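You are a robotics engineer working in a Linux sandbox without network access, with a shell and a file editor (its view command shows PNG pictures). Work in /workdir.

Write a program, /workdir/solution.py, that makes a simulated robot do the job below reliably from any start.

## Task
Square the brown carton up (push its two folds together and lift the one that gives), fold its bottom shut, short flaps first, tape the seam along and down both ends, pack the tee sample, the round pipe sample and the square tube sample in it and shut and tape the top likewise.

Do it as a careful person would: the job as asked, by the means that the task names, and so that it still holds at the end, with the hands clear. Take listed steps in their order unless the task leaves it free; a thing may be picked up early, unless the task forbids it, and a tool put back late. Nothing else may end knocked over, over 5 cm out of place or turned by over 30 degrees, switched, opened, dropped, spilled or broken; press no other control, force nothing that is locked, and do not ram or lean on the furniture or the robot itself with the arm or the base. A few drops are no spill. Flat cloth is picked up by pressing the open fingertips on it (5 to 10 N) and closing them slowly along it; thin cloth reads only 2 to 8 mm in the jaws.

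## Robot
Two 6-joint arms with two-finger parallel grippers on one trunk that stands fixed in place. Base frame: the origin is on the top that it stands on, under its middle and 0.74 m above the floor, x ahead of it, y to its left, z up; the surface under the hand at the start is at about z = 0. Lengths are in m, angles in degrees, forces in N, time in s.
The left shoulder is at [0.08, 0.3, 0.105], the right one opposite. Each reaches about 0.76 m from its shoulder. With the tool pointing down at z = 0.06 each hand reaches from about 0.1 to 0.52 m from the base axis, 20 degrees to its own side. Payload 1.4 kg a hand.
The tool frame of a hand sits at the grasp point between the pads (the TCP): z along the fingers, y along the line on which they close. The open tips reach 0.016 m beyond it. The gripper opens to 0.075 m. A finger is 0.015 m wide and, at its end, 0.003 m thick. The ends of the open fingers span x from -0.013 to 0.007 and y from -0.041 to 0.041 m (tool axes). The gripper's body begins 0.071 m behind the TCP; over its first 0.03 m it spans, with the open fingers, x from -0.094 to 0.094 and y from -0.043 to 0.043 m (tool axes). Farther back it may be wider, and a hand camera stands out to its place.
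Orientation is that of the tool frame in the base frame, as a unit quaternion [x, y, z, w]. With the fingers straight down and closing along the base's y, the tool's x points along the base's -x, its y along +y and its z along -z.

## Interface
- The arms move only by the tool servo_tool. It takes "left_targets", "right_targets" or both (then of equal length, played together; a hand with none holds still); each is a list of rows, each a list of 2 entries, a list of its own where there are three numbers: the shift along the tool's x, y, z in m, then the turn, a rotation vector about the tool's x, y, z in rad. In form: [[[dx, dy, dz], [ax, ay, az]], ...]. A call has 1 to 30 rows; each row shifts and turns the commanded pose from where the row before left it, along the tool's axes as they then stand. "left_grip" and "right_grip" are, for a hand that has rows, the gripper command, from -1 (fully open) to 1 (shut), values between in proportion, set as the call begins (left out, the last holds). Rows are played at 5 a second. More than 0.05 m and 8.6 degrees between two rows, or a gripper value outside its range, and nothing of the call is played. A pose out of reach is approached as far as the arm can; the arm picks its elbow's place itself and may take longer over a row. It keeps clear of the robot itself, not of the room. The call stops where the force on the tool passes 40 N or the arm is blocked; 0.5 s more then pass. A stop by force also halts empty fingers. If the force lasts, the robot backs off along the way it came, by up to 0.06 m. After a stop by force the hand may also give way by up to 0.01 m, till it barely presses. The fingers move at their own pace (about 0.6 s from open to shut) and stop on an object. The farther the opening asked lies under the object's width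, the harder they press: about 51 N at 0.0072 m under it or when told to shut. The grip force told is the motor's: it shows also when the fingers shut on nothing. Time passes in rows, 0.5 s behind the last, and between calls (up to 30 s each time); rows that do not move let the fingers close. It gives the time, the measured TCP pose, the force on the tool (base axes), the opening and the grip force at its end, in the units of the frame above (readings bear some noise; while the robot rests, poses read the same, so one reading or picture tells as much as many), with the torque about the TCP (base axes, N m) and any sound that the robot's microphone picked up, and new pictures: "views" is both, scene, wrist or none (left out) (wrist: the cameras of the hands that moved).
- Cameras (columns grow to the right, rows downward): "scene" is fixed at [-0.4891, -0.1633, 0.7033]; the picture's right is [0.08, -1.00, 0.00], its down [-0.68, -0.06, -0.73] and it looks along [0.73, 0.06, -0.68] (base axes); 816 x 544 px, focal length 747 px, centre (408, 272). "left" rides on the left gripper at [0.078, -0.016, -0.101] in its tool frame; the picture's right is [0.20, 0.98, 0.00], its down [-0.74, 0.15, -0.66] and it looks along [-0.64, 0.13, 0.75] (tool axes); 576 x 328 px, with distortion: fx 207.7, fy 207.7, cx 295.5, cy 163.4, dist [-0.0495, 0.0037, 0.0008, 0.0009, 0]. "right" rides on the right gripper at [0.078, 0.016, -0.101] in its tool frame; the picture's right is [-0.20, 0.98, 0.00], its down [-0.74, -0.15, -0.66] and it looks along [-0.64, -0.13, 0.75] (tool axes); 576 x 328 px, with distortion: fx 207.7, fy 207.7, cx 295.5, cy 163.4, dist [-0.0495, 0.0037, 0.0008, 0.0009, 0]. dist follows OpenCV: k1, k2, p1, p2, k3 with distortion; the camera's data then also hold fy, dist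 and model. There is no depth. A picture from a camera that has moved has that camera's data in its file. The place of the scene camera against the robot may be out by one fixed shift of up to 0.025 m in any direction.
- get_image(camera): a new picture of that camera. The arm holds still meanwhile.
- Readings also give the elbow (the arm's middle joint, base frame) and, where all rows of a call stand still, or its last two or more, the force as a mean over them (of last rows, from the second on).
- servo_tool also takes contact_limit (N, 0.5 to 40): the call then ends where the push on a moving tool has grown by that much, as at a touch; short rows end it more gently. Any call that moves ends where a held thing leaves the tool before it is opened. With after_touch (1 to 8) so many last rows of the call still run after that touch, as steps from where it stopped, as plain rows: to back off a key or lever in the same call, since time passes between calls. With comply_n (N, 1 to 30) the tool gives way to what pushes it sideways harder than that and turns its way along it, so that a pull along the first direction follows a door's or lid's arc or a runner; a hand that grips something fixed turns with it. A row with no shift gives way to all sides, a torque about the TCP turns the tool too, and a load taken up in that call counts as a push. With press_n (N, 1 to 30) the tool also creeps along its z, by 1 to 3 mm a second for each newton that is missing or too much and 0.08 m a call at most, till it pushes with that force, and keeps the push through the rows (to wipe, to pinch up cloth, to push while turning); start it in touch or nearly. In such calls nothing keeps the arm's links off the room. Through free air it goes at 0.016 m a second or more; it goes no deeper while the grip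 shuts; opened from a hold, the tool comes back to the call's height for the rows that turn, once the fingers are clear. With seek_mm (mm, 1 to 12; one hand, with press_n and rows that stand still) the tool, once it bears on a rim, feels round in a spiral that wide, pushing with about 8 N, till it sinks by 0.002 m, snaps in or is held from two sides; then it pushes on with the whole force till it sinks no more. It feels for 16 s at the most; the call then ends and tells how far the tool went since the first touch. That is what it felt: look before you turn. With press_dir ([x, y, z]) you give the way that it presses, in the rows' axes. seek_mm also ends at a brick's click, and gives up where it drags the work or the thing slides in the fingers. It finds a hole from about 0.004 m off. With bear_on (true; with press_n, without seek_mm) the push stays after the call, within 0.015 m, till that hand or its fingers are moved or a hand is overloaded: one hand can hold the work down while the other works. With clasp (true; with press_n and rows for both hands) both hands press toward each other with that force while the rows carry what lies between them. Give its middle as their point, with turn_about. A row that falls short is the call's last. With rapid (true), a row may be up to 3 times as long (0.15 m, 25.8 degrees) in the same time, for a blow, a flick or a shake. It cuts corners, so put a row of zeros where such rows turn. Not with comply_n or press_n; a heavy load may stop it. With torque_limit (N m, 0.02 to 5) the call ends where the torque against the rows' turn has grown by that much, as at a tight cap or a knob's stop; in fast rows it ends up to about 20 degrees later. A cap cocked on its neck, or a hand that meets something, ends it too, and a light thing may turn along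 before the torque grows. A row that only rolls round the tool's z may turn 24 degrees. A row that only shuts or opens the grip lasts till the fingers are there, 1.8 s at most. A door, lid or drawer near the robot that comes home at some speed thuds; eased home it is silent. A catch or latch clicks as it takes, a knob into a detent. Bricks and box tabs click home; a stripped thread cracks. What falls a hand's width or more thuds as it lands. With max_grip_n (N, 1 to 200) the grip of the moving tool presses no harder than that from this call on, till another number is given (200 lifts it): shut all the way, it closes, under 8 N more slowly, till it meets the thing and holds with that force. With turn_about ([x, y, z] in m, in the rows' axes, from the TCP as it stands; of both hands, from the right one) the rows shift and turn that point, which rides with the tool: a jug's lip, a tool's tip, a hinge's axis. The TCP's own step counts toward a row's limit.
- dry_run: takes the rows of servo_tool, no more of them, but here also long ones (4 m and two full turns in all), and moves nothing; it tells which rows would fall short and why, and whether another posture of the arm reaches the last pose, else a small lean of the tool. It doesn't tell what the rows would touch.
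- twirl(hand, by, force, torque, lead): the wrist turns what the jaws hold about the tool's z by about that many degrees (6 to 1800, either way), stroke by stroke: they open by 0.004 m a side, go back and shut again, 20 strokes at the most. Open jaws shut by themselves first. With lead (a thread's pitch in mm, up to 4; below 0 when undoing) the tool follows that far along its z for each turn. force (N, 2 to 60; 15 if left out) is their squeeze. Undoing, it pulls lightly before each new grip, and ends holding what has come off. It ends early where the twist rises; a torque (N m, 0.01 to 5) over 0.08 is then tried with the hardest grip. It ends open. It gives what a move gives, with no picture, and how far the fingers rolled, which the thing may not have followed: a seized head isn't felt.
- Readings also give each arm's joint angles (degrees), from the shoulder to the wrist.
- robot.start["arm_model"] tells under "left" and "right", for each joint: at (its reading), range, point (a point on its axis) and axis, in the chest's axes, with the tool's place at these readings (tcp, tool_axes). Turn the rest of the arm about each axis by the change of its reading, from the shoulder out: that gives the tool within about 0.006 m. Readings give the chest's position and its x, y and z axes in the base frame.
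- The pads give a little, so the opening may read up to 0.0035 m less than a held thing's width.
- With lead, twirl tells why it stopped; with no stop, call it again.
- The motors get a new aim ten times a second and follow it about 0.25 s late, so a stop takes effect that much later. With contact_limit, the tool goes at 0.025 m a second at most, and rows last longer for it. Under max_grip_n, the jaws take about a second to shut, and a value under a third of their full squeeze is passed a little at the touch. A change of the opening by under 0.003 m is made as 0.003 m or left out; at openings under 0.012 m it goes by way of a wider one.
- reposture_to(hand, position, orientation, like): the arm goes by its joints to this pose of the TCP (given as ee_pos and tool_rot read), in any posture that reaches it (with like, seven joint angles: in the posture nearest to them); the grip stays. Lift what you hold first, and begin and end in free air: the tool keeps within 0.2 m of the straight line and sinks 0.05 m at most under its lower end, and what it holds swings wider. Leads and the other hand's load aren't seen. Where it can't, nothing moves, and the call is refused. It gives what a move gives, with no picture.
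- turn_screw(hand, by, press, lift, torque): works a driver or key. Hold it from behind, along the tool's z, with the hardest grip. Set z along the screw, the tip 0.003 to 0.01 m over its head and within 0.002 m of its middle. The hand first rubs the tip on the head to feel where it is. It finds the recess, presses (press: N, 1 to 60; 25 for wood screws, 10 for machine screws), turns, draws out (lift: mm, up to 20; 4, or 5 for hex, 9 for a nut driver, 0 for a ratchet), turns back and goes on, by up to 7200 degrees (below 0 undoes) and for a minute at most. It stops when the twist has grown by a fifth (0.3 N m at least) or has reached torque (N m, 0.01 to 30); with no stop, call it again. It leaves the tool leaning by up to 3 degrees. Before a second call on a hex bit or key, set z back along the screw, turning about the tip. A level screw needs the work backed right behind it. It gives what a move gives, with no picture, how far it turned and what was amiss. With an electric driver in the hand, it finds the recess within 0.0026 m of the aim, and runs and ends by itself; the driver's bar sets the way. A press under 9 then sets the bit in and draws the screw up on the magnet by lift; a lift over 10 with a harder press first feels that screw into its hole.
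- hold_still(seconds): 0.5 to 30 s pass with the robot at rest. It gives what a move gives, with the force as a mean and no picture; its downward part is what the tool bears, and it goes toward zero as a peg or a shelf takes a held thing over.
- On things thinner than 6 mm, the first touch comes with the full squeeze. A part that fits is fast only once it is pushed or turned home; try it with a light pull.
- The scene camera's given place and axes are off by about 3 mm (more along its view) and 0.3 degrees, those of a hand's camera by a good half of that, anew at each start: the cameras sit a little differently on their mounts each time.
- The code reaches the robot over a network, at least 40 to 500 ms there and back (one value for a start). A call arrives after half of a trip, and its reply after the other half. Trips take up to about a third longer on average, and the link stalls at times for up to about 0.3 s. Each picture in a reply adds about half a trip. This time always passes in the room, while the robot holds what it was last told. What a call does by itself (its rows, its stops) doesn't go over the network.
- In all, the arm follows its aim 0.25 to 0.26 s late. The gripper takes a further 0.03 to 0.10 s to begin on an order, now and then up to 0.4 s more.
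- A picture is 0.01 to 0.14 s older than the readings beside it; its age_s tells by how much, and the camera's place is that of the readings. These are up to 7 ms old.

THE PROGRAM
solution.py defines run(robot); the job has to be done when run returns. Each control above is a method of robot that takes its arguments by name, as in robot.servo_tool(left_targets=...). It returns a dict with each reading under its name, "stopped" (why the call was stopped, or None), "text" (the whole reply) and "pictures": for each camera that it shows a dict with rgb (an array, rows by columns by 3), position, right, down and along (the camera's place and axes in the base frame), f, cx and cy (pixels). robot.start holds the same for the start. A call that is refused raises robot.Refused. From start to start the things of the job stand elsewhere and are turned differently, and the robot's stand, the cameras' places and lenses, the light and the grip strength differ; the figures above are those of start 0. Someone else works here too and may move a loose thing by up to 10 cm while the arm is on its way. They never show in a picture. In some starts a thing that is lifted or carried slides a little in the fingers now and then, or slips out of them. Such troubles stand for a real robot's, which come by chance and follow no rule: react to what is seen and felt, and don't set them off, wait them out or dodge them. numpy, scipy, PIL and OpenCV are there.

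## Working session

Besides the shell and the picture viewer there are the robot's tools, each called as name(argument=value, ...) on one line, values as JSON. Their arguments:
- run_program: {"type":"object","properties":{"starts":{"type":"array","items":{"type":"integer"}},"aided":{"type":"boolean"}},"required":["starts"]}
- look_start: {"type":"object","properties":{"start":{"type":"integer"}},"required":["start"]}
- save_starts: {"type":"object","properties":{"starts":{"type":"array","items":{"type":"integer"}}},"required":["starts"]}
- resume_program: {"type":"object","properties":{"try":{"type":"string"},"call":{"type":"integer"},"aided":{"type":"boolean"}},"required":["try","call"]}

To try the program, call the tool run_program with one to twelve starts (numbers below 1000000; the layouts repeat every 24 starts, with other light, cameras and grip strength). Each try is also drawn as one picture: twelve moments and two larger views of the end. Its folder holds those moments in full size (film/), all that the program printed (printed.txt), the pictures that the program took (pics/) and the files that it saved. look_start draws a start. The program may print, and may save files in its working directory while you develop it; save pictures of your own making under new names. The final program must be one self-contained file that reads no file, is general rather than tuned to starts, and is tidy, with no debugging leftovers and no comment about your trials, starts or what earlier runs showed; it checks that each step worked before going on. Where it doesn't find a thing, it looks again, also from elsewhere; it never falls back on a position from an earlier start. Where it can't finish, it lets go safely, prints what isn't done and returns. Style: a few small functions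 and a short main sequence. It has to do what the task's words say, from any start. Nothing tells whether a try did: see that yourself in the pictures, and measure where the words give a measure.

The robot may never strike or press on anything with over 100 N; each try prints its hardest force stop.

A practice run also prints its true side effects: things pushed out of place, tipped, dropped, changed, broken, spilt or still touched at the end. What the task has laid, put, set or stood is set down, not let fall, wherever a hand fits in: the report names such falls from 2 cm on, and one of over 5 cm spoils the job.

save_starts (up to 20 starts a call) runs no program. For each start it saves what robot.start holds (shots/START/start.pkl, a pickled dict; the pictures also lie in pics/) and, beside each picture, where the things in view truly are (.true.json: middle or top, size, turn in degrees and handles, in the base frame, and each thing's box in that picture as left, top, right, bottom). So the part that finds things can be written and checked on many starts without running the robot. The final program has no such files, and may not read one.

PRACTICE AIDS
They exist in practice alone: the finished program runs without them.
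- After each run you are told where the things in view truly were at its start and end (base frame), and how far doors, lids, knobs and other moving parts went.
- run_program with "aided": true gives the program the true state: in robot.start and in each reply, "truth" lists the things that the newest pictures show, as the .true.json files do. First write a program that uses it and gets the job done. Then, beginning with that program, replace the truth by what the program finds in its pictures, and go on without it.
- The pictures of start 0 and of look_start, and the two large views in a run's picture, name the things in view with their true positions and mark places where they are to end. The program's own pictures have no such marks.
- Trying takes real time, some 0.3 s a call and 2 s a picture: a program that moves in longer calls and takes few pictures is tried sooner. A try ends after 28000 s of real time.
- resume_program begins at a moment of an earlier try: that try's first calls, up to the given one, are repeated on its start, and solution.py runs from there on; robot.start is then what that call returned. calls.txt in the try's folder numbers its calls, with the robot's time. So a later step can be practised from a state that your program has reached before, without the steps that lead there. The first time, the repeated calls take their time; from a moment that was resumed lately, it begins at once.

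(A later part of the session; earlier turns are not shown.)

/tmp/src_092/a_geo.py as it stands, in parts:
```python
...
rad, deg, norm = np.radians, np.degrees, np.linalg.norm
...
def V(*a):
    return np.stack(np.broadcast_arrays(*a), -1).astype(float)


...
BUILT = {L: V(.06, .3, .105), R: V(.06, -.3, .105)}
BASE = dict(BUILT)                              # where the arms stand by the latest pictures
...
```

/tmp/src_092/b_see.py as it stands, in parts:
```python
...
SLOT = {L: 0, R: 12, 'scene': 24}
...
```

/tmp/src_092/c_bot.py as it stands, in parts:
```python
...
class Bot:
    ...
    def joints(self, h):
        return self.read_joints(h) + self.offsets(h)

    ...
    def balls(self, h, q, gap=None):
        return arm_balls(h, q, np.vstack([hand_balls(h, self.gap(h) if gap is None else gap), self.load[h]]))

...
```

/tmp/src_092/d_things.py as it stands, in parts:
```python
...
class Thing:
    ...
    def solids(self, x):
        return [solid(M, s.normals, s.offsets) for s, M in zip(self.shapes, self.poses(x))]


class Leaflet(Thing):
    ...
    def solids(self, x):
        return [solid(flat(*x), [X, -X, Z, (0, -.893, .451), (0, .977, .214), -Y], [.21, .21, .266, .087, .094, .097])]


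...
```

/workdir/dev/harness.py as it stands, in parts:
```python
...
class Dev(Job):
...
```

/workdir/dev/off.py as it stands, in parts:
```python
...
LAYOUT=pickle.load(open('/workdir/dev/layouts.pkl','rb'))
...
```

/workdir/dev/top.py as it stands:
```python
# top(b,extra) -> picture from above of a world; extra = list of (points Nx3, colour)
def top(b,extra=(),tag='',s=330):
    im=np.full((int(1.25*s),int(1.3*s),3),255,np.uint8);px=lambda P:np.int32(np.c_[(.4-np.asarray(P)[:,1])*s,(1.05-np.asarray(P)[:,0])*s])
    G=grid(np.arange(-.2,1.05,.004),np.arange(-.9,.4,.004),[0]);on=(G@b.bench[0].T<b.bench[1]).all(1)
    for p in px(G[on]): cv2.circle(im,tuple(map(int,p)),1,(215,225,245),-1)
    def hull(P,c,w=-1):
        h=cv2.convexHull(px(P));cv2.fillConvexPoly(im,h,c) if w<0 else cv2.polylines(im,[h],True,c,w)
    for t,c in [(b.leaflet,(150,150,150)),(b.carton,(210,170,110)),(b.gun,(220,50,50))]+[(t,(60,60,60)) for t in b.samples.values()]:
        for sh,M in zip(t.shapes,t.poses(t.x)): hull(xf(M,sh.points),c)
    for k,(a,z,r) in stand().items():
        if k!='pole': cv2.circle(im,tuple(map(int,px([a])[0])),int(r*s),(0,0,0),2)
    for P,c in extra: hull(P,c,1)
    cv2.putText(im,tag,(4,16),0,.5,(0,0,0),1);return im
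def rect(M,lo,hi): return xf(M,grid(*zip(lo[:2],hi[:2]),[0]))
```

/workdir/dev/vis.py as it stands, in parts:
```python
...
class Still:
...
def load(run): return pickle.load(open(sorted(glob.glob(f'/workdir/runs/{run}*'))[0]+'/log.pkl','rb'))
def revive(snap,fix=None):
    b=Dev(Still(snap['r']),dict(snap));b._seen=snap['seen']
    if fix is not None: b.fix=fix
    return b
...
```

```bash
cd /workdir && cat dev/lagq.py dev/hist.py; python3 dev/lagq.py 092_start19 1432 1436 l; python3 dev/lagq.py 092_start19 1503 1506 l;  python3 dev/lagq.py 092_start19 1547 1550 l; python3 dev/lagq.py 092_start19 1486 1490 l
```

```text
# lagq.py RUN a b h: commanded minus read, per call
exec(open('/workdir/dev/vis.py').read())
lg=load(sys.argv[1])['log'];a,z=int(sys.argv[2]),int(sys.argv[3]);h={'l':L,'r':R}[sys.argv[4]];last=None
for i,e in enumerate(lg):
    if a<=e['n']<=z and e['r']['time']!=last:
        last=e['r']['time'];b=Dev(Still(e['r']));S=lg[i+1]['sent'][h] if i+1<len(lg) else e['sent'][h];M=b.reading(h)
        print(e['n'],f't{last:.0f}','p',I(M[:3,3]*1000),'cmd-read',I((S-M)[:3,3]*1000),f'{dist(S,M)[0]*1000:.0f}mm {dist(S,M)[1]:.0f}d','q',I(b.read_joints(h)),'dq',I((ik(h,S)[0]-b.read_joints(h))*10),'F',I(b.force(h)),str(e['r']['stopped'])[:30] if e['r']['stopped'] else '')
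# hist.py RUN a b [lr] : state per call, tips in the true carton frame
exec(open('/workdir/dev/vis.py').read())
lg=load(sys.argv[1])['log'];a,z=int(sys.argv[2]),int(sys.argv[3]);hs=[h for h in BASE if h[0] in (sys.argv[4] if len(sys.argv)>4 else 'lr')];last=None
for e in lg:
    if a<=e['n']<=z:
        b=Dev(Still(e['r']));b.fix=e['fix'];BASE.update({h:BUILT[h]+b.fix[SLOT[h]+6:][:3] for h in BASE});b._seen=e['seen'];M=cpose(b) if b._seen else None
        if M is not None and M[2,1]<-.7: M=M@T(axes=rx(90))
        elif M is not None and M[2,1]>.7: M=M@T(axes=rx(-90))
        o=''.join(f" |{h[0]} {'t'+I(xf(inv(M)@b.pose(h),END)*1000) if M is not None else I(b.pose(h)[:3,3]*1000)} e{I((np.eye(3) if M is None else M[:3,:3].T)@(b.pose(h)-e['goal'][h])[:3,3]*1000)} F{I((np.eye(3) if M is None else M[:3,:3].T)@b.force(h))} g{b.gap(h)*1000:.0f}" for h in hs)
        s=carton_state(b).replace('T1/-0/?/0','')
        k=(e['r']['time'])
        if k!=last: print(e['n'],o,s)
        last=k
1432 t2202 p (232,-110,105) cmd-read (-2,3,1) 4mm 1d q (-74,3,140,-38,-22,-9) dq (1,-10,8,-1,8,8) F (1,-6,-3) 
1433 t2203 p (239,-124,106) cmd-read (3,-4,-1) 5mm 1d q (-74,6,136,-37,-21,-9) dq (4,10,-12,4,8,9) F (-3,7,-1) 
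1434 t2204 p (240,-125,107) cmd-read (12,-16,32) 38mm 7d q (-74,6,136,-37,-21,-8) dq (7,9,-27,-51,-2,5) F (-7,14,-1) 
1435 t2207 p (211,-126,106) cmd-read (0,0,0) 0mm 0d q (-76,4,139,-39,-18,-7) dq (0,0,0,0,0,0) F (0,-2,-1) stopped in row 9 (left hand): 
1436 t2208 p (211,-126,106) cmd-read (0,0,1) 1mm 0d q (-76,4,139,-39,-17,-7) dq (-1,0,0,-1,-1,1) F (0,0,0) 
1503 t2315 p (244,-152,101) cmd-read (2,-6,-2) 7mm 1d q (-61,12,128,-33,21,8) dq (-3,13,-17,9,-8,-7) F (-2,8,0) 
1504 t2317 p (245,-154,102) cmd-read (-2,-22,29) 36mm 6d q (-61,12,128,-33,21,8) dq (-12,9,-28,-44,3,-9) F (-4,15,0) 
1505 t2319 p (217,-154,99) cmd-read (0,0,0) 0mm 0d q (-69,10,133,-38,6,2) dq (0,0,0,0,0,0) F (4,0,-2) stopped in row 6 (left hand): 
1506 t2320 p (218,-153,98) cmd-read (-1,0,0) 1mm 0d q (-69,10,133,-38,5,2) dq (0,0,0,-1,1,0) F (1,0,-1) 
1547 t2380 p (246,-164,102) cmd-read (0,-6,-3) 7mm 1d q (-61,15,125,-33,24,10) dq (-6,13,-18,13,-12,-8) F (-2,7,0) 
1548 t2381 p (244,-167,105) cmd-read (-3,-21,25) 33mm 6d q (-62,15,125,-32,24,10) dq (-13,11,-27,-41,1,-7) F (-2,11,1) 
1549 t2383 p (230,-167,99) cmd-read (0,0,0) 0mm 0d q (-65,14,128,-36,17,6) dq (0,0,0,0,0,0) F (5,0,-1) stopped in row 4 (left hand): 
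1550 t2384 p (230,-166,98) cmd-read (-1,0,0) 1mm 0d q (-65,14,128,-36,17,6) dq (-1,0,0,-1,-1,0) F (1,1,0) 
1486 t2294 p (249,-117,101) cmd-read (3,-4,0) 5mm 1d q (-61,6,138,-38,13,5) dq (1,7,-17,17,-3,-7) F (-2,7,-1) 
1487 t2295 p (249,-118,102) cmd-read (4,-20,34) 40mm 6d q (-61,6,138,-38,13,5) dq (-6,6,-31,-39,2,-6) F (-2,9,0) 
1488 t2297 p (231,-135,104) cmd-read (1,-25,45) 51mm 9d q (-66,7,136,-38,8,3) dq (-10,6,-31,-67,0,-9) F (-3,16,0) 
1489 t2299 p (211,-154,105) cmd-read (-2,-25,44) 51mm 9d q (-71,9,134,-39,3,1) dq (-9,7,-33,-63,7,-10) F (-2,16,1) 
1490 t2300 p (207,-154,103) cmd-read (-2,-10,7) 12mm 2d q (-71,9,134,-38,3,1) dq (-5,10,-16,-8,1,-8) F (-1,9,0) 
```

```bash
cd /workdir && cat src/a_geo.py
```

```text
"""Square a flat carton up, shut and tape its bottom, pack three samples, shut and tape its top."""
from contextlib import suppress
from copy import copy
from itertools import combinations, product

import cv2
import numpy as np
from scipy.linalg import block_diag
from scipy.spatial import ConvexHull
from scipy.spatial.transform import Rotation

rad, deg, norm = np.radians, np.degrees, np.linalg.norm


class Trouble(Exception):
    """A step did not work."""


class Blocked(Trouble):
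    """A hand cannot get where it should; nothing has moved."""


class Short(Trouble):
    """A hand fell short of a pose without meeting anything."""


# ---------------------------------------------------------------- geometry (m, degrees, 4x4 poses)

def V(*a):
    return np.stack(np.broadcast_arrays(*a), -1).astype(float)


def unit(v):
    return np.asarray(v, float) / norm(v)


def wrap(a, period=360):
    return (a + period / 2) % period - period / 2


def turn(axis, angle):
    i, j = (axis + 1) % 3, (axis + 2) % 3
    M = np.zeros(np.shape(angle) + (3, 3))
    M[..., axis, axis] = 1
    M[..., i, i] = M[..., j, j] = np.cos(rad(angle))
    M[..., j, i] = np.sin(rad(angle))
    M[..., i, j] = -M[..., j, i]
    return M


def rx(a):
    return turn(0, a)


def ry(a):
    return turn(1, a)


def rz(a):
    return turn(2, a)


def rot(v):
    return Rotation.from_rotvec(v).as_matrix()


def rotvec(M):
    return Rotation.from_matrix(M).as_rotvec()


def T(p=(0, 0, 0), axes=np.eye(3)):
    M = np.zeros(np.broadcast_shapes(np.shape(p)[:-1], np.shape(axes)[:-2]) + (4, 4))
    M[..., :3, :3], M[..., :3, 3], M[..., 3, 3] = axes, p, 1
    return M


def inv(M):
    return np.linalg.inv(M)


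def xf(M, P):
    """Points P, given in the frame (or frames) M, in the outer frame."""
    P = np.asarray(P, float)
    return P @ np.swapaxes(M[..., :3, :3], -1, -2) + (M[..., None, :3, 3] if P.ndim > 1 else M[..., :3, 3])


def shift(M, d):
    return T(d) @ M


def frame(z, x):
    z = unit(z)
    x = unit(np.asarray(x, float) - z * (z @ np.asarray(x, float)))
    return np.stack([x, np.cross(z, x), z], 1)


def flat(x, y, yaw, z=0):
    return T(V(x, y, z), rz(yaw))


def yaw_of(M):
    return deg(np.arctan2(M[1, 0], M[0, 0]))


def lerp(A, B, t):
    return T(A[:3, 3] + (B[:3, 3] - A[:3, 3]) * t, A[:3, :3] @ rot(rotvec(A[:3, :3].T @ B[:3, :3]) * t))


def dist(A, B):
    return norm(A[:3, 3] - B[:3, 3]), deg(norm(rotvec(A[:3, :3].T @ B[:3, :3])))


def line(A, B, step=.03, angle=7):
    d, a = dist(A, B)
    n = max(1, int(np.ceil(max(d / step, a / angle))))
    return [lerp(A, B, (i + 1) / n) for i in range(n)]


def to_segment(P, A, B):
    d = (B - A)[..., None, :]
    P = P - A[..., None, :]
    t = np.clip((P * d).sum(-1) / (d * d).sum(-1), 0, 1)
    return norm(P - t[..., None] * d, axis=-1)


def solid(M, normals, offsets):
    """A convex obstacle: its outward normals and their offsets."""
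    N = np.asarray(normals, float) @ M[:3, :3].T
    return N, np.asarray(offsets, float) + N @ M[:3, 3]


def box(M, lo, hi):
    return solid(M, np.vstack([np.eye(3), -np.eye(3)]), np.r_[hi, -np.asarray(lo)])


def outside(P, radii, solids):
    """How far the balls P stay outside the solids."""
    gaps = [((P @ N.T - d).max(-1) - radii).min(-1) for N, d in solids]
    return np.min(gaps + [np.ones(P.shape[:-2])], 0)


def grid(*axes):
    return np.array(np.meshgrid(*axes), float).reshape(len(axes), -1).T


def optimise(score, middle, span, step, count):
    """The numbers within the span around the middle for which score(*numbers) is highest."""
    rng = np.random.default_rng(0)
    tries = middle + np.vstack([0 * span, rng.uniform(-1, 1, (count, len(span))) * span])
    for size in (.8, .55, .35, .2, .1, 0):
        best = tries[np.argsort(-score(*tries.T))[:30]]
        tries = np.vstack([best, np.repeat(best, 12, 0) + rng.normal(size=(12 * len(best), len(span))) * step * size])
        tries = np.clip(tries, middle - span, middle + span)
    return tries[0]


def choose(room, usual, span, enough=.025):
    """Numbers near the usual ones for which room(*numbers) is enough, or else as large as can be."""
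    usual, span = V(*usual), V(*span)
    return optimise(lambda *x: np.minimum(room(*x), enough) - .008 * norm((V(*x) - usual) / span, axis=-1),
                    usual, span, span / 3, 800)


# ---------------------------------------------------------------- the arms

L, R = 'left', 'right'
OTHER = {L: R, R: L}
BUILT = {L: V(.06, .3, .105), R: V(.06, -.3, .105)}
BASE = dict(BUILT)                              # where the arms stand by the latest pictures
LO = {L: V(-173, -88, 2, -88, -88, -118), R: V(-148, -88, 2, -88, -88, -118)}
HI = {L: V(148, 118, 175, 88, 88, 118), R: V(173, 118, 175, 88, 88, 118)}
UPPER, FORE, BEND, LINK = .264, np.hypot(.245, .06), deg(np.arctan2(.06, .245)), .074
FLANGE, REACH = ry(90), V(.044, 0, .1663)
STIFF = V(80, 80, 80, 10, 10, 10)               # N m per rad
BIAS = V(3, 3, 3, 12, 12, 6)                    # the most by which a joint's aim is corrected
END = V(.002, 0, .016)                          # the end of the shut fingers
TIP = T(-END)
X, Y, Z = np.eye(3)


def pointing(head, pitch, roll=0):
    """Axes of a tool that points toward head and down by pitch; unrolled, its camera is underneath."""
    return rz(head) @ ry(pitch) @ rx(roll) @ FLANGE


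def tip(S, p, *angles):
    """The tool pose that has the fingers' end at p, pointing so, in the frame S."""
    return S @ T(p, pointing(*angles)) @ TIP


def chain(h, q):
    """Tool pose and shoulder, elbow and the two wrist points, for one or many sets of joint angles."""
    q1, q2, q3, q4, q5, q6 = np.moveaxis(q, -1, 0)
    A = rz(q1)
    B = A @ ry(q2 + q3 + q4 - 90)
    s = BASE[h] + A[..., 0] * .02
    e = s + (A @ ry(q2))[..., 2] * UPPER
    w = e + (A @ ry(q2 + q3 - BEND))[..., 2] * FORE
    c = w + B[..., 0] * LINK
    axes = B @ rz(-q5) @ rx(q6) @ FLANGE
    return T(c + axes @ REACH, axes), s, e, w, c


def fk(h, q):
    return chain(h, np.asarray(q, float))[0]


def ik(h, M):
    """Joint angles for one or many tool poses, and how far they stay within the limits."""
    M = np.asarray(M)
    c = M[..., :3, 3] - M[..., :3, :3] @ REACH - BASE[h]
    q1 = deg(np.arctan2(c[..., 1], c[..., 0]))
    A = rz(-q1) @ M[..., :3, :3] @ FLANGE.T
    q5 = -deg(np.arcsin(np.clip(A[..., 1, 0], -1, 1)))
    pitch = wrap(deg(np.arctan2(-A[..., 2, 0], A[..., 0, 0])) - 60) + 60
    A = rz(q5) @ ry(-pitch) @ A
    radius = np.hypot(c[..., 0], c[..., 1])
    out = radius - .02 - LINK * np.cos(rad(pitch))
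    up = c[..., 2] + LINK * np.sin(rad(pitch))
    span = np.hypot(out, up)
    g = np.arccos(np.clip((span ** 2 - UPPER ** 2 - FORE ** 2) / (2 * UPPER * FORE), -1, 1))
    q2 = deg(np.arctan2(out, up) - np.arctan2(FORE * np.sin(g), UPPER + FORE * np.cos(g)))
    q3 = deg(g) + BEND
    q = np.stack([q1, q2, q3, pitch + 90 - q2 - q3, q5, deg(np.arctan2(A[..., 2, 1], A[..., 1, 1]))], -1)
    return q, np.min([np.minimum(q - LO[h], HI[h] - q).min(-1), (UPPER + FORE - span) * 1000, (radius - .05) * 400], 0)


def jacobian(h, q):
    M, s, e, w, c = chain(h, q)
    side = rz(q[..., 0])[..., 1]
    axes, points = (np.stack(np.broadcast_arrays(*rows), -1) for rows in (
        (Z, side, side, side, np.cross(side, c - w) / LINK, M[..., :3, 2]), (BASE[h], s, e, w, c, c)))
    return np.concatenate([np.cross(axes, M[..., :3, 3:] - points, axis=-2), axes], -2)


def lead(h, q, force, at=END):
    """By how much the joints must be aimed beyond q to exert the force at this point of the tool."""
    force, arm = np.broadcast_arrays(force, fk(h, q)[..., :3, :3] @ at)
    wrench = np.concatenate([force, np.cross(arm, force)], -1)
    return deg((wrench[..., None] * jacobian(h, q)).sum(-2) / STIFF)


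def slack(q):
    """How far friction leaves each joint behind its aim. It grows with the weight that the joint bears."""
    out = np.sin(rad(np.cumsum(q[..., 1:4], -1) - (0, BEND, 0)))
    borne = abs(out @ [(0, 1, 0, 0, 0, 0), (0, .53, .65, 0, 0, 0), (0, .15, .2, .45, 0, 0)])
    return V(.36, .2, .3, .85, .82, .8) + borne


def joint_line(h, a, b, pace):
    """Tool poses along a straight line of the joints."""
    probe = fk(h, np.linspace(a, b, 21))
    n = 20 / pace * max(max(d / .04, t / 7.5) for d, t in map(dist, probe, probe[1:]))
    return list(fk(h, np.linspace(a, b, int(n) + 3))[1:])


def hand_balls(h, gap):
    """Centres and radii of balls that fill the hand, the two fingertips first."""
    g, k = gap / 2, .016 if h == R else -.016
    half = [(0, g, .004, .011), (-.018, g + .005, -.04, .026), (-.06, .025, -.074, .035)]
    return np.array([(x, y * side, z, r) for x, y, z, r in half for side in (1, -1)]
                    + [(.08, k, -.11, .024), (.03, 0, -.1, .02), (-.044, 0, -.14, .04)])


def skim(h, axes, normal):
    """By how many degrees the shut hand stands off a face with this normal that its fingertips touch."""
    k = .016 if h == R else -.016
    corners = np.vstack([grid([.007, -.06], [-.027, .027], [-.052]), grid([-.094], [-.043, .043], [-.065]),
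                         grid([.1], [k - .022, k + .022], [-.1])]) - END
    return deg(np.arcsin(((corners / norm(corners, axis=1)[:, None]) @ np.swapaxes(axes, -1, -2) @ normal).min(-1)))


def arm_balls(h, q, hand):
    """Centres and radii of balls that fill the hand (first) and the arm, with shoulder and elbow."""
    M, s, e, w, c = chain(h, q)
    links = [c, w] + [e + (w - e) * t for t in np.arange(0, 1, .17)] + [s + (e - s) * t for t in (.3, .58, .85)]
    P = np.concatenate([xf(M, hand[:, :3]), np.stack(links, -2)], -2)
    return P, np.r_[hand[:, 3], .042, .042, .058, .046, [.035] * 4, .038, .046, .056], s, e


def stand():
    """Ends and radii of the camera post and of the feet of the arms."""
    return {'foot': (0 * Z, .055 * Z, .048), 'pole': (.1 * Z, V(-.195, 0, .6), .035),
            **{h: (p - .105 * Z, p - .015 * Z, .065) for h, p in BASE.items()}}


def off_stand(P, radii):
    return {k: to_segment(P, a, b) - r - radii for k, (a, b, r) in stand().items()}
```

```bash
cd /workdir && python3 dev/lagq.py 092_start14 1521 1580 l; grep -n -B3 -A8 ">>#49" runs/092_start14/printed.txt | cut -c1-220;  python3 dev/lagq.py 092_start14 44 56 l; grep -n -B6 -A8 ">>#57" runs/092_start9/printed.txt | cut -c1-220; python3 dev/lagq.py 092_start9 44 60 l; ls runs/092_start14 runs/092_start14/film
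```

```text
1521 t2499 p (228,-79,99) cmd-read (-1,6,-1) 6mm 1d q (-69,-4,148,-38,-7,-3) dq (-1,-13,11,5,-6,0) F (4,-6,-2) 
1522 t2506 p (268,-16,106) cmd-read (-6,2,1) 7mm 3d q (-51,-13,141,-9,14,5) dq (6,-8,-5,26,31,16) F (-1,-1,-6) 
1523 t2512 p (299,259,160) cmd-read (0,0,0) 0mm 0d q (30,-16,131,61,78,65) dq (0,0,0,0,0,0) F (0,1,2) stopped in row 22 (left hand):
1524 t2513 p (298,259,160) cmd-read (0,0,0) 0mm 0d q (30,-16,131,61,78,65) dq (0,2,-2,4,-1,2) F (-1,-2,-1) 
1525 t2514 p (298,259,160) cmd-read (1,0,0) 1mm 0d q (30,-16,131,61,78,66) dq (-1,2,-3,2,-1,0) F (-1,-3,0) 
1526 t2515 p (286,280,189) cmd-read (-1,4,0) 4mm 1d q (37,-15,123,85,76,93) dq (7,8,-11,21,-13,26) F (-1,-6,-2) 
1527 t2517 p (284,279,189) cmd-read (1,5,0) 5mm 1d q (37,-15,123,86,76,94) dq (6,9,-12,13,-12,16) F (-1,-6,-3) 
1528 t2523 p (122,65,358) cmd-read (2,0,11) 11mm 3d q (-75,-35,93,57,0,0) dq (1,-3,-10,-10,-8,-9) F (0,0,-2) 
1529 t2529 p (122,65,362) cmd-read (2,0,8) 8mm 2d q (-75,-35,93,57,1,0) dq (0,-1,-8,-7,-9,-9) F (0,-1,0) 
1539 t2549 p (300,255,145) cmd-read (0,0,0) 0mm 0d q (26,-15,130,59,71,65) dq (0,0,0,0,0,0) F (-2,-5,-1) stopped in row 24 (left hand):
1540 t2550 p (299,254,144) cmd-read (1,1,1) 1mm 0d q (25,-15,130,60,71,65) dq (1,-1,1,-6,2,-4) F (-1,-1,-1) 
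1541 t2551 p (299,254,144) cmd-read (1,1,1) 1mm 0d q (25,-15,130,60,71,65) dq (1,-2,1,-5,2,-4) F (-1,-1,-1) 
1542 t2553 p (288,275,174) cmd-read (-1,4,2) 5mm 1d q (32,-14,122,79,70,83) dq (6,6,-14,20,-12,20) F (-1,-7,-4) 
1543 t2555 p (286,275,175) cmd-read (1,4,1) 5mm 1d q (32,-14,122,81,70,85) dq (4,3,-12,6,-11,5) F (-1,-7,-3) 
1544 t2561 p (123,67,360) cmd-read (1,-2,10) 10mm 3d q (-75,-35,93,57,0,0) dq (-3,-3,-5,-16,-8,-8) F (4,1,-6) 
1545 t2562 p (124,67,360) cmd-read (1,-2,9) 10mm 2d q (-75,-35,93,57,0,0) dq (-3,-3,-4,-15,-6,-6) F (3,2,-4) 
1555 t2582 p (293,249,117) cmd-read (2,-2,1) 3mm 3d q (21,-14,131,57,62,60) dq (8,9,6,-3,29,22) F (1,-2,4) 
1556 t2583 p (304,236,140) cmd-read (7,20,-15) 26mm 6d q (22,-11,131,58,76,68) dq (49,38,18,-29,18,-2) F (-4,-18,14) 
1560 t2586 p (305,233,142) cmd-read (0,0,0) 0mm 0d q (22,-13,132,54,77,65) dq (0,0,0,0,0,0) F (-2,-4,2) stopped in row 2 (left hand): 
1561 t2588 p (304,233,141) cmd-read (1,0,1) 1mm 1d q (22,-12,132,55,77,66) dq (1,-2,1,-7,0,-13) F (0,-2,-1) 
1562 t2589 p (304,233,141) cmd-read (1,0,1) 1mm 1d q (22,-12,132,55,77,66) dq (1,-2,0,-6,0,-12) F (-1,0,0) 
1563 t2590 p (295,242,162) cmd-read (0,0,0) 0mm 0d q (25,-11,126,73,76,82) dq (0,0,0,0,0,0) F (1,4,2) stopped in row 4 (left hand): 
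1564 t2592 p (294,243,161) cmd-read (0,0,0) 1mm 0d q (25,-11,126,73,76,81) dq (-1,1,-1,2,0,6) F (2,2,0) 
1565 t2593 p (294,243,161) cmd-read (0,0,0) 1mm 0d q (25,-11,126,72,76,81) dq (-1,2,-2,3,0,7) F (2,2,1) 
1566 t2594 p (294,243,161) cmd-read (1,0,0) 1mm 0d q (25,-11,126,72,76,81) dq (-1,2,-2,2,0,6) F (1,2,1) 
1567 t2601 p (126,67,357) cmd-read (-2,-2,12) 12mm 3d q (-73,-35,94,57,2,1) dq (-20,-1,-11,-12,-26,-14) F (3,2,-5) 
1568 t2602 p (126,68,358) cmd-read (-2,-2,12) 12mm 2d q (-73,-36,94,57,2,1) dq (-21,0,-12,-11,-25,-14) F (4,1,-6) 
1578 t2622 p (300,252,140) cmd-read (0,0,0) 0mm 0d q (25,-15,131,58,71,64) dq (0,0,0,0,0,0) F (-2,-4,0) stopped in row 24 (left hand):
1579 t2623 p (298,252,139) cmd-read (1,0,1) 2mm 1d q (25,-15,131,58,71,64) dq (0,1,0,-4,5,1) F (0,0,0) 
1580 t2624 p (298,252,139) cmd-read (1,0,1) 2mm 1d q (25,-15,131,58,71,64) dq (0,1,0,-4,5,1) F (0,0,0) 
44 t103 p (301,115,126) cmd-read (1,1,-8) 8mm 1d q (-10,-24,157,-23,57,-8) dq (-1,8,9,-9,-10,13) F (0,2,4) 
45 t106 p (318,212,117) cmd-read (6,5,3) 8mm 3d q (16,-16,145,15,75,28) dq (6,5,-12,8,2,34) F (-4,-8,0) 
46 t108 p (319,213,116) cmd-read (4,3,4) 6mm 1d q (16,-16,145,16,75,31) dq (4,-3,-8,0,-4,1) F (-1,-4,-3) 
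47 t110 p (304,234,138) cmd-read (0,0,0) 0mm 0d q (22,-12,132,55,76,66) dq (0,0,0,0,0,0) F (-4,-8,3) stopped in row 4 (left hand): 
48 t111 p (304,233,139) cmd-read (0,1,-1) 1mm 0d q (22,-12,132,55,77,67) dq (1,1,2,-4,0,-4) F (-1,-3,0) 
49 t112 p (304,233,139) cmd-read (0,1,-1) 1mm 0d q (22,-12,132,55,76,66) dq (1,4,0,1,0,2) F (-2,-4,1) 
50 t114 p (291,252,169) cmd-read (4,8,-1) 9mm 2d q (28,-11,124,81,75,91) dq (10,8,-12,0,-12,14) F (-4,-8,-1) 
51 t116 p (290,252,170) cmd-read (5,8,-2) 9mm 2d q (28,-11,124,82,76,93) dq (8,9,-12,-6,-13,1) F (-2,-8,-2) 
52 t121 p (121,63,351) cmd-read (3,-1,16) 16mm 3d q (-75,-36,96,55,0,1) dq (3,5,-24,-4,-5,-8) F (3,2,-4) 
53 t126 p (122,63,352) cmd-read (2,-1,14) 15mm 2d q (-76,-36,96,55,0,0) dq (6,4,-21,-6,1,-4) F (3,1,-4) 
44 t111 p (204,136,146) cmd-read (2,-2,15) 16mm 3d q (-33,-72,158,25,15,-24) dq (-11,-5,-13,-11,-14,-11) F (2,2,-3) 
45 t112 p (204,137,146) cmd-read (-3,1,5) 6mm 1d q (-33,-72,158,25,15,-24) dq (-13,-4,-14,16,-12,5) F (-1,-2,-5) 
47 t114 p (200,135,145) cmd-read (-6,-2,8) 10mm 2d q (-33,-72,158,26,15,-24) dq (-6,-4,-14,15,9,-9) F (2,1,-6) 
48 t115 p (221,111,128) cmd-read (2,-1,-1) 3mm 1d q (-38,-61,161,12,10,-26) dq (2,1,9,-18,-2,-9) F (2,3,5) 
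49 t116 p (226,111,132) cmd-read (0,0,-3) 3mm 1d q (-37,-61,161,11,11,-26) dq (8,-1,8,-10,14,9) F (-3,-1,3) 
50 t117 p (224,112,134) cmd-read (-1,1,4) 4mm 1d q (-37,-62,161,11,11,-26) dq (9,3,-13,15,15,11) F (0,-4,-4) 
51 t118 p (225,114,131) cmd-read (-1,0,6) 6mm 1d q (-36,-61,161,12,12,-25) dq (-1,1,-14,12,3,6) F (-3,-2,-5) 
52 t120 p (224,114,131) cmd-read (-1,0,6) 6mm 1d q (-36,-61,161,12,12,-25) dq (1,1,-13,11,5,7) F (-2,-2,-6) 
53 t122 p (223,113,133) cmd-read (1,1,4) 5mm 1d q (-36,-61,160,12,13,-26) dq (0,1,-10,7,-2,14) F (-2,-2,-4) 
55 t125 p (262,232,128) cmd-read (0,0,0) 0mm 0d q (23,-30,143,48,67,40) dq (0,0,0,0,0,0) F (1,3,2) stopped in row 10 (left hand):
56 t126 p (262,232,128) cmd-read (1,1,0) 1mm 1d q (23,-30,143,48,67,40) dq (1,-2,1,-2,0,6) F (2,4,1) 
57 t128 p (262,232,128) cmd-read (1,1,0) 1mm 1d q (23,-30,143,48,67,40) dq (1,-2,1,-2,0,6) F (3,4,1) 
59 t130 p (261,232,127) cmd-read (2,0,6) 6mm 1d q (23,-30,143,48,67,40) dq (2,3,-10,7,8,6) F (0,-4,-3) 
runs/092_start14:
calls.txt
film
film.png
log.pkl
pics
printed.txt
solution.py

runs/092_start14/film:
00_0s.png
01_900s.png
02_1257s.png
03_1588s.png
04_1909s.png
05_2140s.png
06_2250s.png
07_2445s.png
08_2531s.png
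09_2572s.png
10_2604s.png
11_2624s.png
```

View /workdir/runs/092_start14/film/11_2624s.png

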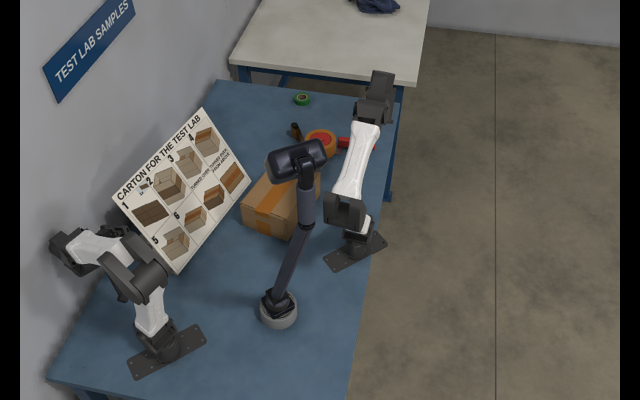

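```bash
cd /workdir && sed -n 1,30p runs/092_start14/printed.txt | cut -c1-200; sed -n 1,30p runs/092_start9/printed.txt | cut -c1-200; cat dev/off.py; grep -n -A32 "class Leaflet" src/d_things.py
```

```text
#3 find leaflet 3v 0.58 (436,-41,-59)  err (-4,-1)(2)
#12 find carton 6v 0.94 (104,-174,-44,2,0,1,0,-1)  err (2,1)(0,0)
#12 find leaflet 6v 0.56 (443,-40,-60)  err (3,0)(1)
#22 find carton 5v 0.94 (106,-177,-44,3,0,1,0,-1)  err (4,-2)(-1,1)
#22 find carton 3v 0.86 (103,-178,-44,3,0,1,0,-1)  err (1,-2)(0,1)
#22 find tape gun 11v 0.83 (472,-484,51)  err (1,-4)(1)
#22 find leaflet 8v 0.65 (441,-42,-60)  err (1,-2)(1)
#ID (730,-415,0) 0.62 0.30 0.86 (723,-410,76)
#ID (770,-555,0) 0.22 0.22 0.22 (811,-560,73)
#ID (760,-280,0) 0.85 0.60 0.39 (769,-282,-3)
#ID (695,-210,0) 0.39 0.85 0.28 (669,-215,23)
== s0 @32 t76 W2.0 C(157,-227,6)(-43,0,0)
#leaflet left 0 (466,59,-58,120,16) 0.029
#37 find leaflet 3v 0.45 (441,-41,-61)  err (1,-1)(0)
#44 edge |l p(310,113,107) e(-1,-2,3) a(-1,1,0) F(0,2,4) g3 W2.0 C(157,-226,6)(-43,0,0)
#45 slid |l p(324,206,105) e(-3,-3,1) a(-2,3,0) F(-4,-8,0) g3 W2.0 C(157,-226,6)(-43,0,0)
   >>#47 ['stopped in row 4 (left hand): the arm was blocked; the commanded pose is now the measured one']
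TROUBLE #49 stopped in row 4 (left hand): the arm was blocked; the commanded pose is now the measured one ['make_room:2263', 'move_leaflet:2128', 'move:646', 'play:2469']
#56 find carton 3v 0.83 (103,-176,-43,1,0,1,0,-1) g0 err (1,-1)(1,-1)
== leaflet @59 t126 W2.0 C(157,-227,6)(-43,0,0)
#64 NOT FOUND round pipe sample 3v
#67 NOT FOUND round pipe sample 3v
#71 find round pipe sample 5v 0.63 (671,-215,-34)  err (3,-2)(16)
#grasp round pipe sample (0,1,49,1) 0.011
#82 grip |r p(672,-216,24) e(0,-1,-2) a(0,0,0) F(-9,-1,1) g47 W2.0 C(157,-227,6)(-43,0,0)
#spot round pipe sample (317,-499,-3) 0.014
#94 set |r p(316,-501,22) e(0,0,1) a(0,0,0) F(-2,4,0) g46 W2.0 C(157,-227,6)(-43,0,0)
#99 find round pipe sample 3v 0.74 (316,-499,14)  err (2,-2)(37)
#104 find tape gun 3v 0.80 (471,-484,50)  err (0,-4)(0)
#grasp tape gun (0,0,80,0) 0.012
#3 find leaflet 3v 0.42 (396,48,-34)  err (-26,14)(1)
#12 find carton 6v 0.92 (138,-156,-67,2,0,1,-1,0)  err (4,2)(0,0)
#12 find leaflet 6v 0.57 (422,33,-34)  err (0,-1)(0)
#22 find carton 5v 0.94 (136,-162,-68,3,0,0,0,0)  err (1,-3)(0,1)
#22 find carton 3v 0.91 (134,-160,-67,3,0,1,-1,-1)  err (0,-2)(0,1)
#22 find tape gun 11v 0.82 (400,-483,51)  err (-1,-3)(1)
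#22 find leaflet 8v 0.68 (420,31,-35)  err (-2,-3)(-1)
#ID (695,-545,0) 0.16 0.13 0.13 (727,-564,-9)
#ID (610,-395,0) 0.46 0.25 0.87 (609,-381,-65)
#ID (605,-200,0) 0.93 0.24 0.44 (608,-192,-39)
#ID (830,-590,0) 0.34 0.21 0.23 (847,-553,-45)
#ID (695,-105,0) 0.31 0.78 0.26 (684,-99,4)
== s0 @34 t91 W2.0 C(163,-227,6)(-67,0,0)
#leaflet left 0 (427,101,-48,124,27) -0.008
   dry every row is in reach
#40 find leaflet 3v 0.45 (420,31,-34)  err (-2,-3)(0)
! room #47 left -0.009
! room #48 left -0.009
! room #49 left -0.009
! room #50 left -0.009
! room #51 left -0.009
! room #52 left -0.009
#53 edge |l p(233,114,109) e(-2,0,1) a(-1,1,0) F(-2,-2,-4) g3 W2.0 C(163,-227,6)(-67,0,0)
! room #53 left -0.018
   >>#55 ['stopped in row 10 (left hand): the arm was blocked (forearm on something outside); the commanded pose is now the measured one']
TROUBLE #57 stopped in row 10 (left hand): the arm was blocked (forearm on something outside); the commanded pose is now the measured one ['make_room:2263', 'move_leaflet:2122', 'follow:695', 'play:24
! room #57 left -0.011
! room #59 left -0.011
   >>#61 ['stopped in row 5 (left hand): the arm was blocked (forearm on something outside); the commanded pose is now the measured one']
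#69 find carton 3v 0.83 (134,-162,-67,2,0,1,-1,0) g0 err (0,-3)(0,0)
exec(open('/workdir/dev/vis.py').read())
LAYOUT=pickle.load(open('/workdir/dev/layouts.pkl','rb'))
def world(k):
    b=Dev(Still(start(k)));ly=LAYOUT[k]
    for t in(b.leaflet,b.gun,b.carton): t.x[:3]=ly[t.name];b.solids[t.name]=t.solids(t.x)
    for c in(Tee,Pipe,Tube): t=c(*ly[c.name]);b.samples[t.name]=t;b.solids[t.name]=t.solids(t.x)
    g=ly['tape gun'];sq=abs(g[2]-5)<1;n=V(1,0,0) if sq else V(.707,.707,0);b.solids['wall']=[solid(T(),[-n],[-(.66 if sq else n[:2]@g[:2]+.51)])]
    u=V(n[1],-n[0],0);v0=.68 if sq else n[:2]@g[:2]+.535;b.bench=solid(T(),[n,-n,u],[v0,.75-v0,u[:2]@g[:2]+.42])
    b.goal={h:fk(h,REST[h]) for h in BASE};b.loose=('carton','tape gun','arm','others',*b.samples);return b
def why(b,h,M,skip=(),gap=0):
    q,m=ik(h,M);P,r,s,e=b.balls(h,q,gap);r=r.copy();d={k:v.min() for k,v in off_stand(P,r).items() if k!=h}
    d['own']=np.minimum(off_stand(P,r)[h],to_segment(P,s,e)-.039-r)[:-11].min()-.005;r[:2]-=.03;d['table']=(P[:,2]-r).min()+.008
    d.update({k:outside(P,r,v) for k,v in b.solids.items() if k not in skip});k=min(d,key=d.get)
    return f'{I(q)} m{m:.0f} {k} {d[k]*1000:.0f}'
exec(open('/workdir/dev/top.py').read())
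46:class Leaflet(Thing):
47-    name, contrast, parts = 'leaflet', .58, T([(0, -.0965, 0), (0, 0, 0)], rx(V(-26.8, 0)))
48-    shapes = [block((-.21, 0, 0), (.21, .001, .297), PLAIN, .02),
49-              block((-.21, -.096, 0), (.21, .096, .001), PLAIN, .02)]
50-    probes = [(xf(parts[0], grid(np.linspace(-.2, .2, 9), [0], np.linspace(.008, .285, 7))), (-2, .5, .5, 0, -1, .5)),
51-              (xf(parts[0], grid([-.15, -.05, .05, .15], [0], [.05, .07, .17, .19])), (-1, .8, .8, 0, -1, -.4)),
52-              (xf(parts[0], grid(np.linspace(-.2, .2, 9), [0], [.008])), (-1, -.5, -1, -1, -1, .4)),
53-              (grid(np.linspace(-.24, .24, 11), [-.112], [0]), (.7, .3, 0, 0, 0, -.7)),
54-              (grid([-.235, .235], [-.1, -.08], [0]), (.5, .2, 0, 0, 0, -.5))]
55-
56-    def solids(self, x):
57-        return [solid(flat(*x), [X, -X, Z, (0, -.893, .451), (0, .977, .214), -Y], [.21, .21, .266, .087, .094, .097])]
58-
59-
60-class Gun(Thing):
61-    name = 'tape gun'
62-    shapes = [drum(.038, .01, .053, .005, .053, ORANGE), drum(.038, .01, .037, .005, .055, RED),
63-              block((-.153, -.028, .015), (-.028, -.006, .043), RED, .008)]
64-    probes = [(grid(np.linspace(-.145, -.04, 8), [-.017], [.035]), (-.5, -.5, 0, 1, -.5, -.3)),
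65-              (grid([.02, .056], [-.008, .028], [.055]), (-.3, -.3, 0, .6, -.3, -.2)),
66-              (rz(np.arange(0, 360, 45))[:, :, 0] * .045 + (.038, .01, .052), (-.4, 0, .6, 0, -.4, -.2))]
67-
68-    balls = np.array([(.141, -.05, .029, .028), (.093, -.021, .029, .03), (.038, .01, .029, .058)]
69-                     + [(x, -.017, .029, .022) for x in (-.04, -.075, -.11, -.14)])
70-    weight, span = 4.2, V(.13, .13, 60)
71-
72-    def solids(self, x):
73-        return [box(flat(*x), (-.154, -.03, 0), (0, 0, .045)), box(flat(*x), (-.02, -.063, 0), (.154, .063, .058))]
74-
75-    def grasps(self, upright):
76-        return [Grasp(T((-.062, -.018, .023), rz(175)), 80, (.008, 1, 15, 28), .022, .06)]
77-
78-
```

```bash
cd /workdir && cat src/e_survey.py; cat dev/vis.py | head -40
```

```text
# ---------------------------------------------------------------- getting to know the bench

CELLS = grid(np.arange(-.2, 1, .005), np.arange(-1, .6, .005), [0]).reshape(-1, 240, 3)


class Job(Bot):
    """The robot together with what it knows of the things."""

    def __init__(self, robot):
        super().__init__(robot)
        self.leaflet, self.gun = Leaflet(.45, -.05, -60), Gun(.35, -.4, 0)
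        self.carton, self.samples = Carton(.2, -.1, -70, 2, 0, 0, 0, 0), {}
        self.first, self.held = self.joints(L), None     # held: a thing and its pose in the right hand
        self.bare = np.zeros(CELLS.shape[:2], bool)      # the cells that were seen as bare bench


def glance(b, h, target, slant=.6, distance=.3, roll=0):
    """A picture of the target, from above and from the arm's own side."""
    b.peer(h, target, unit((target - BASE[h]) * (1, 1, 0)) * slant - Z, distance, roll)
    return b.look(h)


def chart(b, views):
    """Notes where the bench is bare, and takes its far edge behind the leaflet for a wall."""
    b.align(views)
    blue = np.max([v.at(np.subtract(*v.logs(1)[::-2]), v.pixels(CELLS)) * ~v.hidden(CELLS) for v in views], 0)
    b.bare = blue > .19
    broad = cv2.morphologyEx(np.uint8(blue > .28), cv2.MORPH_OPEN, np.ones((9, 9))) > 0
    if broad.sum() > 400:
        normals = rz(b.leaflet.x[2] + np.arange(-25, 26))[:, :, 1]
        far = np.percentile(CELLS[broad] @ normals.T, 99.8, axis=0)
        i = np.argmin(far - normals @ b.leaflet.pose[:3, 3])
        P, r, _, _ = b.balls(L, b.first)
        hull = ConvexHull(CELLS[broad, :2]).equations
        b.bench = solid(T(), np.c_[hull[:, :2], 0 * hull[:, 2]], -hull[:, 2])
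        b.solids['wall'] = [solid(T(), [-normals[i]], [-max(far[i] - .03, (P @ normals[i] + r).max() + .002)])]


def covered(view, things):
    """The pixels in which these things stand."""
    image = np.zeros(view.colour.shape, np.uint8)
    for thing in things:
        for shape, M in zip(thing.shapes, thing.poses(thing.x)):
            corners = cv2.convexHull(np.int32(view.pixels(xf(M, shape.points))))
            cv2.polylines(cv2.fillConvexPoly(image, corners, 1), [corners], True, 1, 7)
    return image > 0


def small_things(b, views):
    """Places where something as large as a sample stands on the open bench and belongs to nothing known."""
    P = CELLS + Z * .018
    seen = np.array([~v.hidden(P) & ~v.at(covered(v, (b.leaflet, b.gun, b.carton)), v.pixels(P), True) for v in views])
    full = seen & [v.at(v.colour, v.pixels(P)) != BENCH for v in views]
    known = outside(CELLS[..., None, :] + Z * .002, .008, b.obstacles(['clutter', 'others', 'wall'])) < 0
    known |= np.min(list(off_stand(CELLS, .05).values()), 0) < 0
    known |= outside(CELLS[..., None, :], -.025, b.solids['wall']) < 0
    ring = np.float32(abs(norm(grid(*[np.arange(-14, 15)] * 2), axis=1) - 12.5) < 2).reshape(29, 29)
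    rough = cv2.filter2D(np.float32(~b.bare & ~known), -1, ring / ring.sum())
    score = cv2.blur(np.float32(full.sum(0) / (seen.sum(0) + .5) * ~known), (7, 7)) - 2 * rough
    score[known | (outside(CELLS[..., None, :], 0, [b.bench]) > -.03) | (norm(CELLS - BASE[R], axis=-1) > .9)] = 0
    score[cv2.blur(np.float32(b.bare), (9, 9)) > .97] = 0
    places = []
    while score.max() > .3 and len(places) < 10:
        places.append(CELLS.reshape(-1, 3)[score.argmax()])
        score[norm(CELLS - places[-1], axis=-1) < .065] = 0
    return places


def identify(b, p, views):
    """Each kind of sample fitted to the thing at p, in the three views that show it from nearest."""
    views = sorted(views, key=lambda view: norm(view.pose[:3, 3] - p) + view.hidden(p[None] + Z * .018)[0])[:3]
    kinds = [kind(*p[:2], 0) for kind in (Tee, Pipe, Tube)]
    for kind in kinds:
        kind.share, kind.x, _, _ = seek(b, kind, views, (.04, .04, 90), .006)
    return kinds


def match(fits):
    """The three samples that fit best, each at a place of its own."""
    choices = [trio for trio in product(*zip(*fits))
               if all(norm(s.x[:2] - t.x[:2]) > .035 for s, t in combinations(trio, 2))]
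    return max(choices, key=lambda trio: sum(sample.share for sample in trio), default=[])


def find_samples(b, views):
    """Looks closely at each small thing on the bench, till the three samples are known."""
    def sure(least):
        return sum(sample.share > least for sample in match(fits)) == 3

    tried, fits = [], []
    for spot in ((.6, -.25), (.45, -.55), (.65, -.45), (.35, -.15), (.25, -.6)):
        with suppress(Blocked):
            views = views + glance(b, R, V(*spot, 0), .5)
        chart(b, views)
        for p in small_things(b, views):
            if not sure(.62) and all(norm(p - q) > .03 for q in tried):
                tried.append(p)
                with suppress(Blocked):
                    views = views + glance(b, R, p + Z * .02, .5, .22)
                fits.append(identify(b, p, views))
        if sure(.55):
            break
    for sample in match(fits):
        if sample.share > .45:
            b.samples[sample.name] = sample
            note(b, sample)
    b.solids['others'] = [box(T(p), (-.03, -.03, 0), (.03, .03, .03)) for p in small_things(b, views)
                          if outside(p[None] + Z * .002, .05, b.obstacles(['clutter'])) > 0]


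def survey(b):
    """Finds the things, and from their pictures learns how far the robot's readings are off."""
    b.solids, b.samples, views = {}, {}, b.look('scene', R, L)
    if not find(b, [b.leaflet], views, (.3, .45, 90), .03, .2):
        raise Trouble('the leaflet is not to be seen')
    chart(b, views)
    b.solids.update(clutter=[solid(T(), [Z], [.06])], leaflet=Thing.solids(b.leaflet, b.leaflet.x))
    for h in BASE:
        b.travel(h, fk(h, np.r_[b.joints(h)[0], -22, 88, 75, 0, 0]))
    b.solids['clutter'] += [(N, d + .015) for N, d in b.leaflet.solids(b.leaflet.x)]
    views += glance(b, L, V(.2, 0, 0)) + glance(b, R, V(.3, -.25, 0), .2) + b.look('scene')
    find(b, [b.carton], views, (.3, .35, 90), .1)
    find(b, [b.leaflet], views, (.1, .1, 20), .03)
    middle = xf(b.carton.pose, X * .075)
    for slant, roll in ((.8, -70), (.5, 70)):
        views += glance(b, L, middle, slant, .3, roll) + glance(b, R, middle + X * .08, slant - .3, .3, roll)
    views += glance(b, R, V(.4, -.5, 0))
    b.correct(0 * DOUBT, b.prior)                        # the close views tell more than the far ones did
    if not find(b, [b.carton], views[6:], (.3, .35, 90), .04, .7):
        raise Trouble('the carton is not to be seen')
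    find(b, [b.carton], views[3:6], (.02, .02, 4), .03, .7)
    find(b, [b.gun], views, (.35, .4, 180))
    find(b, [b.leaflet], views[3:], (.1, .1, 20))
    find_samples(b, views)
    del b.solids['clutter']
    missing = {kind.name for kind in (Carton, Gun, Tee, Pipe, Tube)} - set(b.solids)
    if missing:
        raise Trouble('not found: ' + ', '.join(sorted(missing)))
exec(open('/workdir/dev/lib.py').read())
exec(open('/workdir/dev/harness.py').read())
class Still:
    def __init__(s,r): s.start=r
def load(run): return pickle.load(open(sorted(glob.glob(f'/workdir/runs/{run}*'))[0]+'/log.pkl','rb'))
def revive(snap,fix=None):
    b=Dev(Still(snap['r']),dict(snap));b._seen=snap['seen']
    if fix is not None: b.fix=fix
    return b
def review(e,fix=None,tints=None):
    n,name,p,snap=e;b=revive(snap,fix)
    if tints: b.tints=tints
    v=Job.view(b,name,dict(p,rgb=cv2.imdecode(p['rgb'],1)));v.n=n;return v
PAL=np.uint8([(200,100,0),(60,120,170),(0,160,255),(0,0,255),(0,255,0),(220,220,220)])
def draw(v,things,zoom=1,crop=False):
    im=np.uint8(255*np.clip(v.rgb[:,:,::-1]/255,0,1)**.8).copy();im[v.robot<9]=im[v.robot<9]*.7
    im=cv2.resize(im,None,fx=zoom,fy=zoom,interpolation=cv2.INTER_CUBIC)
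    for t in things:
        keep,mine,uv,out=outline(v,t.shapes,t.poses(t.x))
        if len(keep):
            off,ok=borders(v,uv,out,mine,4)
            for p,o,k in zip(uv,off,ok): cv2.circle(im,tuple(np.int32(((p+.5)*zoom-.5)*8)),10,(0,255,0) if k and abs(o)<2 else (0,0,255),-1,16,3)
    if crop: t=things[0];c=v.pixels(marks(t.shapes,t.poses(t.x)).mean(0))*zoom;im=cv2.getRectSubPix(im,crop,(int(c[0]),int(c[1])))
    cv2.putText(im,f'{v.n}{v.name[0]}',(3,16),0,.6,(0,255,255),2);return im
```

```bash
cd /workdir && cat > dev/wallq.py <<'E'
exec(open('/workdir/dev/off.py').read())
import re
for d in sorted(glob.glob('/workdir/runs/09[012]*')):
    k=int(d.split('start')[1])%24;g=LAYOUT[k]['tape gun'];sq=abs(g[2]-5)<1;n=V(1,0,0) if sq else V(.707,.707,0)
    lg=pickle.load(open(d+'/log.pkl','rb'));s=lg['marks'].get('s0')
    if not s: continue
    b=revive(s);N,o=b.solids['wall'][0];p=V(.3,.3,0);est=(p@N[0]-o[0])+n@p   # wall offset near (.3,.3)
    best=-9;ev=[]
    for e in lg['log']:
        c=Dev(Still(e['r']));c.fix=e['fix'];BASE.update({h:BUILT[h]+c.fix[SLOT[h]+6:][:3] for h in BASE})
        P,r,_,_=c.balls(L,c.joints(L));x=P@n+r
        if e['r']['stopped'] and 'left' in e['r']['stopped']: ev.append(f"#{e['n']}:{(x.max()-n[:2]@g[:2])*1000:.0f}b{x.argmax()}") if x.max()-n[:2]@g[:2]>.44 else 0
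        else: best=max(best,x.max())
    print(d[-12:],'sq'*sq,'ng',int(n[:2]@g[:2]*1000),'est',int((est-n[:2]@g[:2])*1000),'ang',int(deg(np.arctan2(-N[0,1],-N[0,0]))),'max free',int((best-n[:2]@g[:2])*1000),ev[:8])
E
timeout 560 python3 dev/wallq.py
```

```text
Traceback (most recent call last):
  File "/workdir/dev/wallq.py", line 14, in <module>
    print(d[-12:],'sq'*sq,'ng',int(n[:2]@g[:2]*1000),'est',int((est-n[:2]@g[:2])*1000),'ang',int(deg(np.arctan2(-N[0,1],-N[0,0]))),'max free',int((best-n[:2]@g[:2])*1000),ev[:8])
                  ~~~~^~~
TypeError: can't multiply sequence by non-int of type 'numpy.bool'
```

```bash
cd /workdir && sed -i "s/'sq'\*sq/'sq'*int(sq)/" dev/wallq.py && timeout 570 python3 dev/wallq.py
```

```text
s/091_start1  ng -56 est 518 ang 44 max free 534 []
/091_start10 sq ng 144 est 502 ang 0 max free 426 []
/091_start12  ng -6 est 544 ang 45 max free 530 []
/091_start13  ng -55 est 527 ang 47 max free 533 []
/091_start16  ng -56 est 534 ang 46 max free 534 []
/091_start19  ng -55 est 548 ang 45 max free 526 []
s/091_start2  ng -6 est 535 ang 46 max free 530 []
/091_start22 sq ng 144 est 498 ang 0 max free 349 []
/091_start23  ng -55 est 534 ang 45 max free 533 []
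s/091_start3  ng -6 est 508 ang 45 max free 498 []
s/091_start6  ng -6 est 489 ang 46 max free 463 []
s/091_start9  ng -55 est 537 ang 45 max free 532 []
s/092_start0  ng -6 est 500 ang 45 max free 497 []
s/092_start1  ng -56 est 518 ang 44 max free 534 []
/092_start13  ng -55 est 531 ang 45 max free 533 []
/092_start14  ng -6 est 540 ang 45 max free 529 ['#47:504b9', '#1523:502b10', '#1539:502b9', '#1560:503b9', '#1563:516b10', '#1578:502b9']
/092_start17  ng -6 est 500 ang 45 max free 499 []
/092_start19  ng -55 est 548 ang 45 max free 526 []
/092_start20  ng -6 est 523 ang 46 max free 532 []
/092_start23  ng -55 est 533 ang 45 max free 533 []
/092_start28  ng -6 est 503 ang 45 max free 498 []
s/092_start3  ng -6 est 506 ang 45 max free 498 []
s/092_start7  ng -6 est 502 ang 46 max free 497 []
s/092_start9  ng -55 est 538 ang 45 max free 532 ['#55:502b9', '#61:504b10']
```

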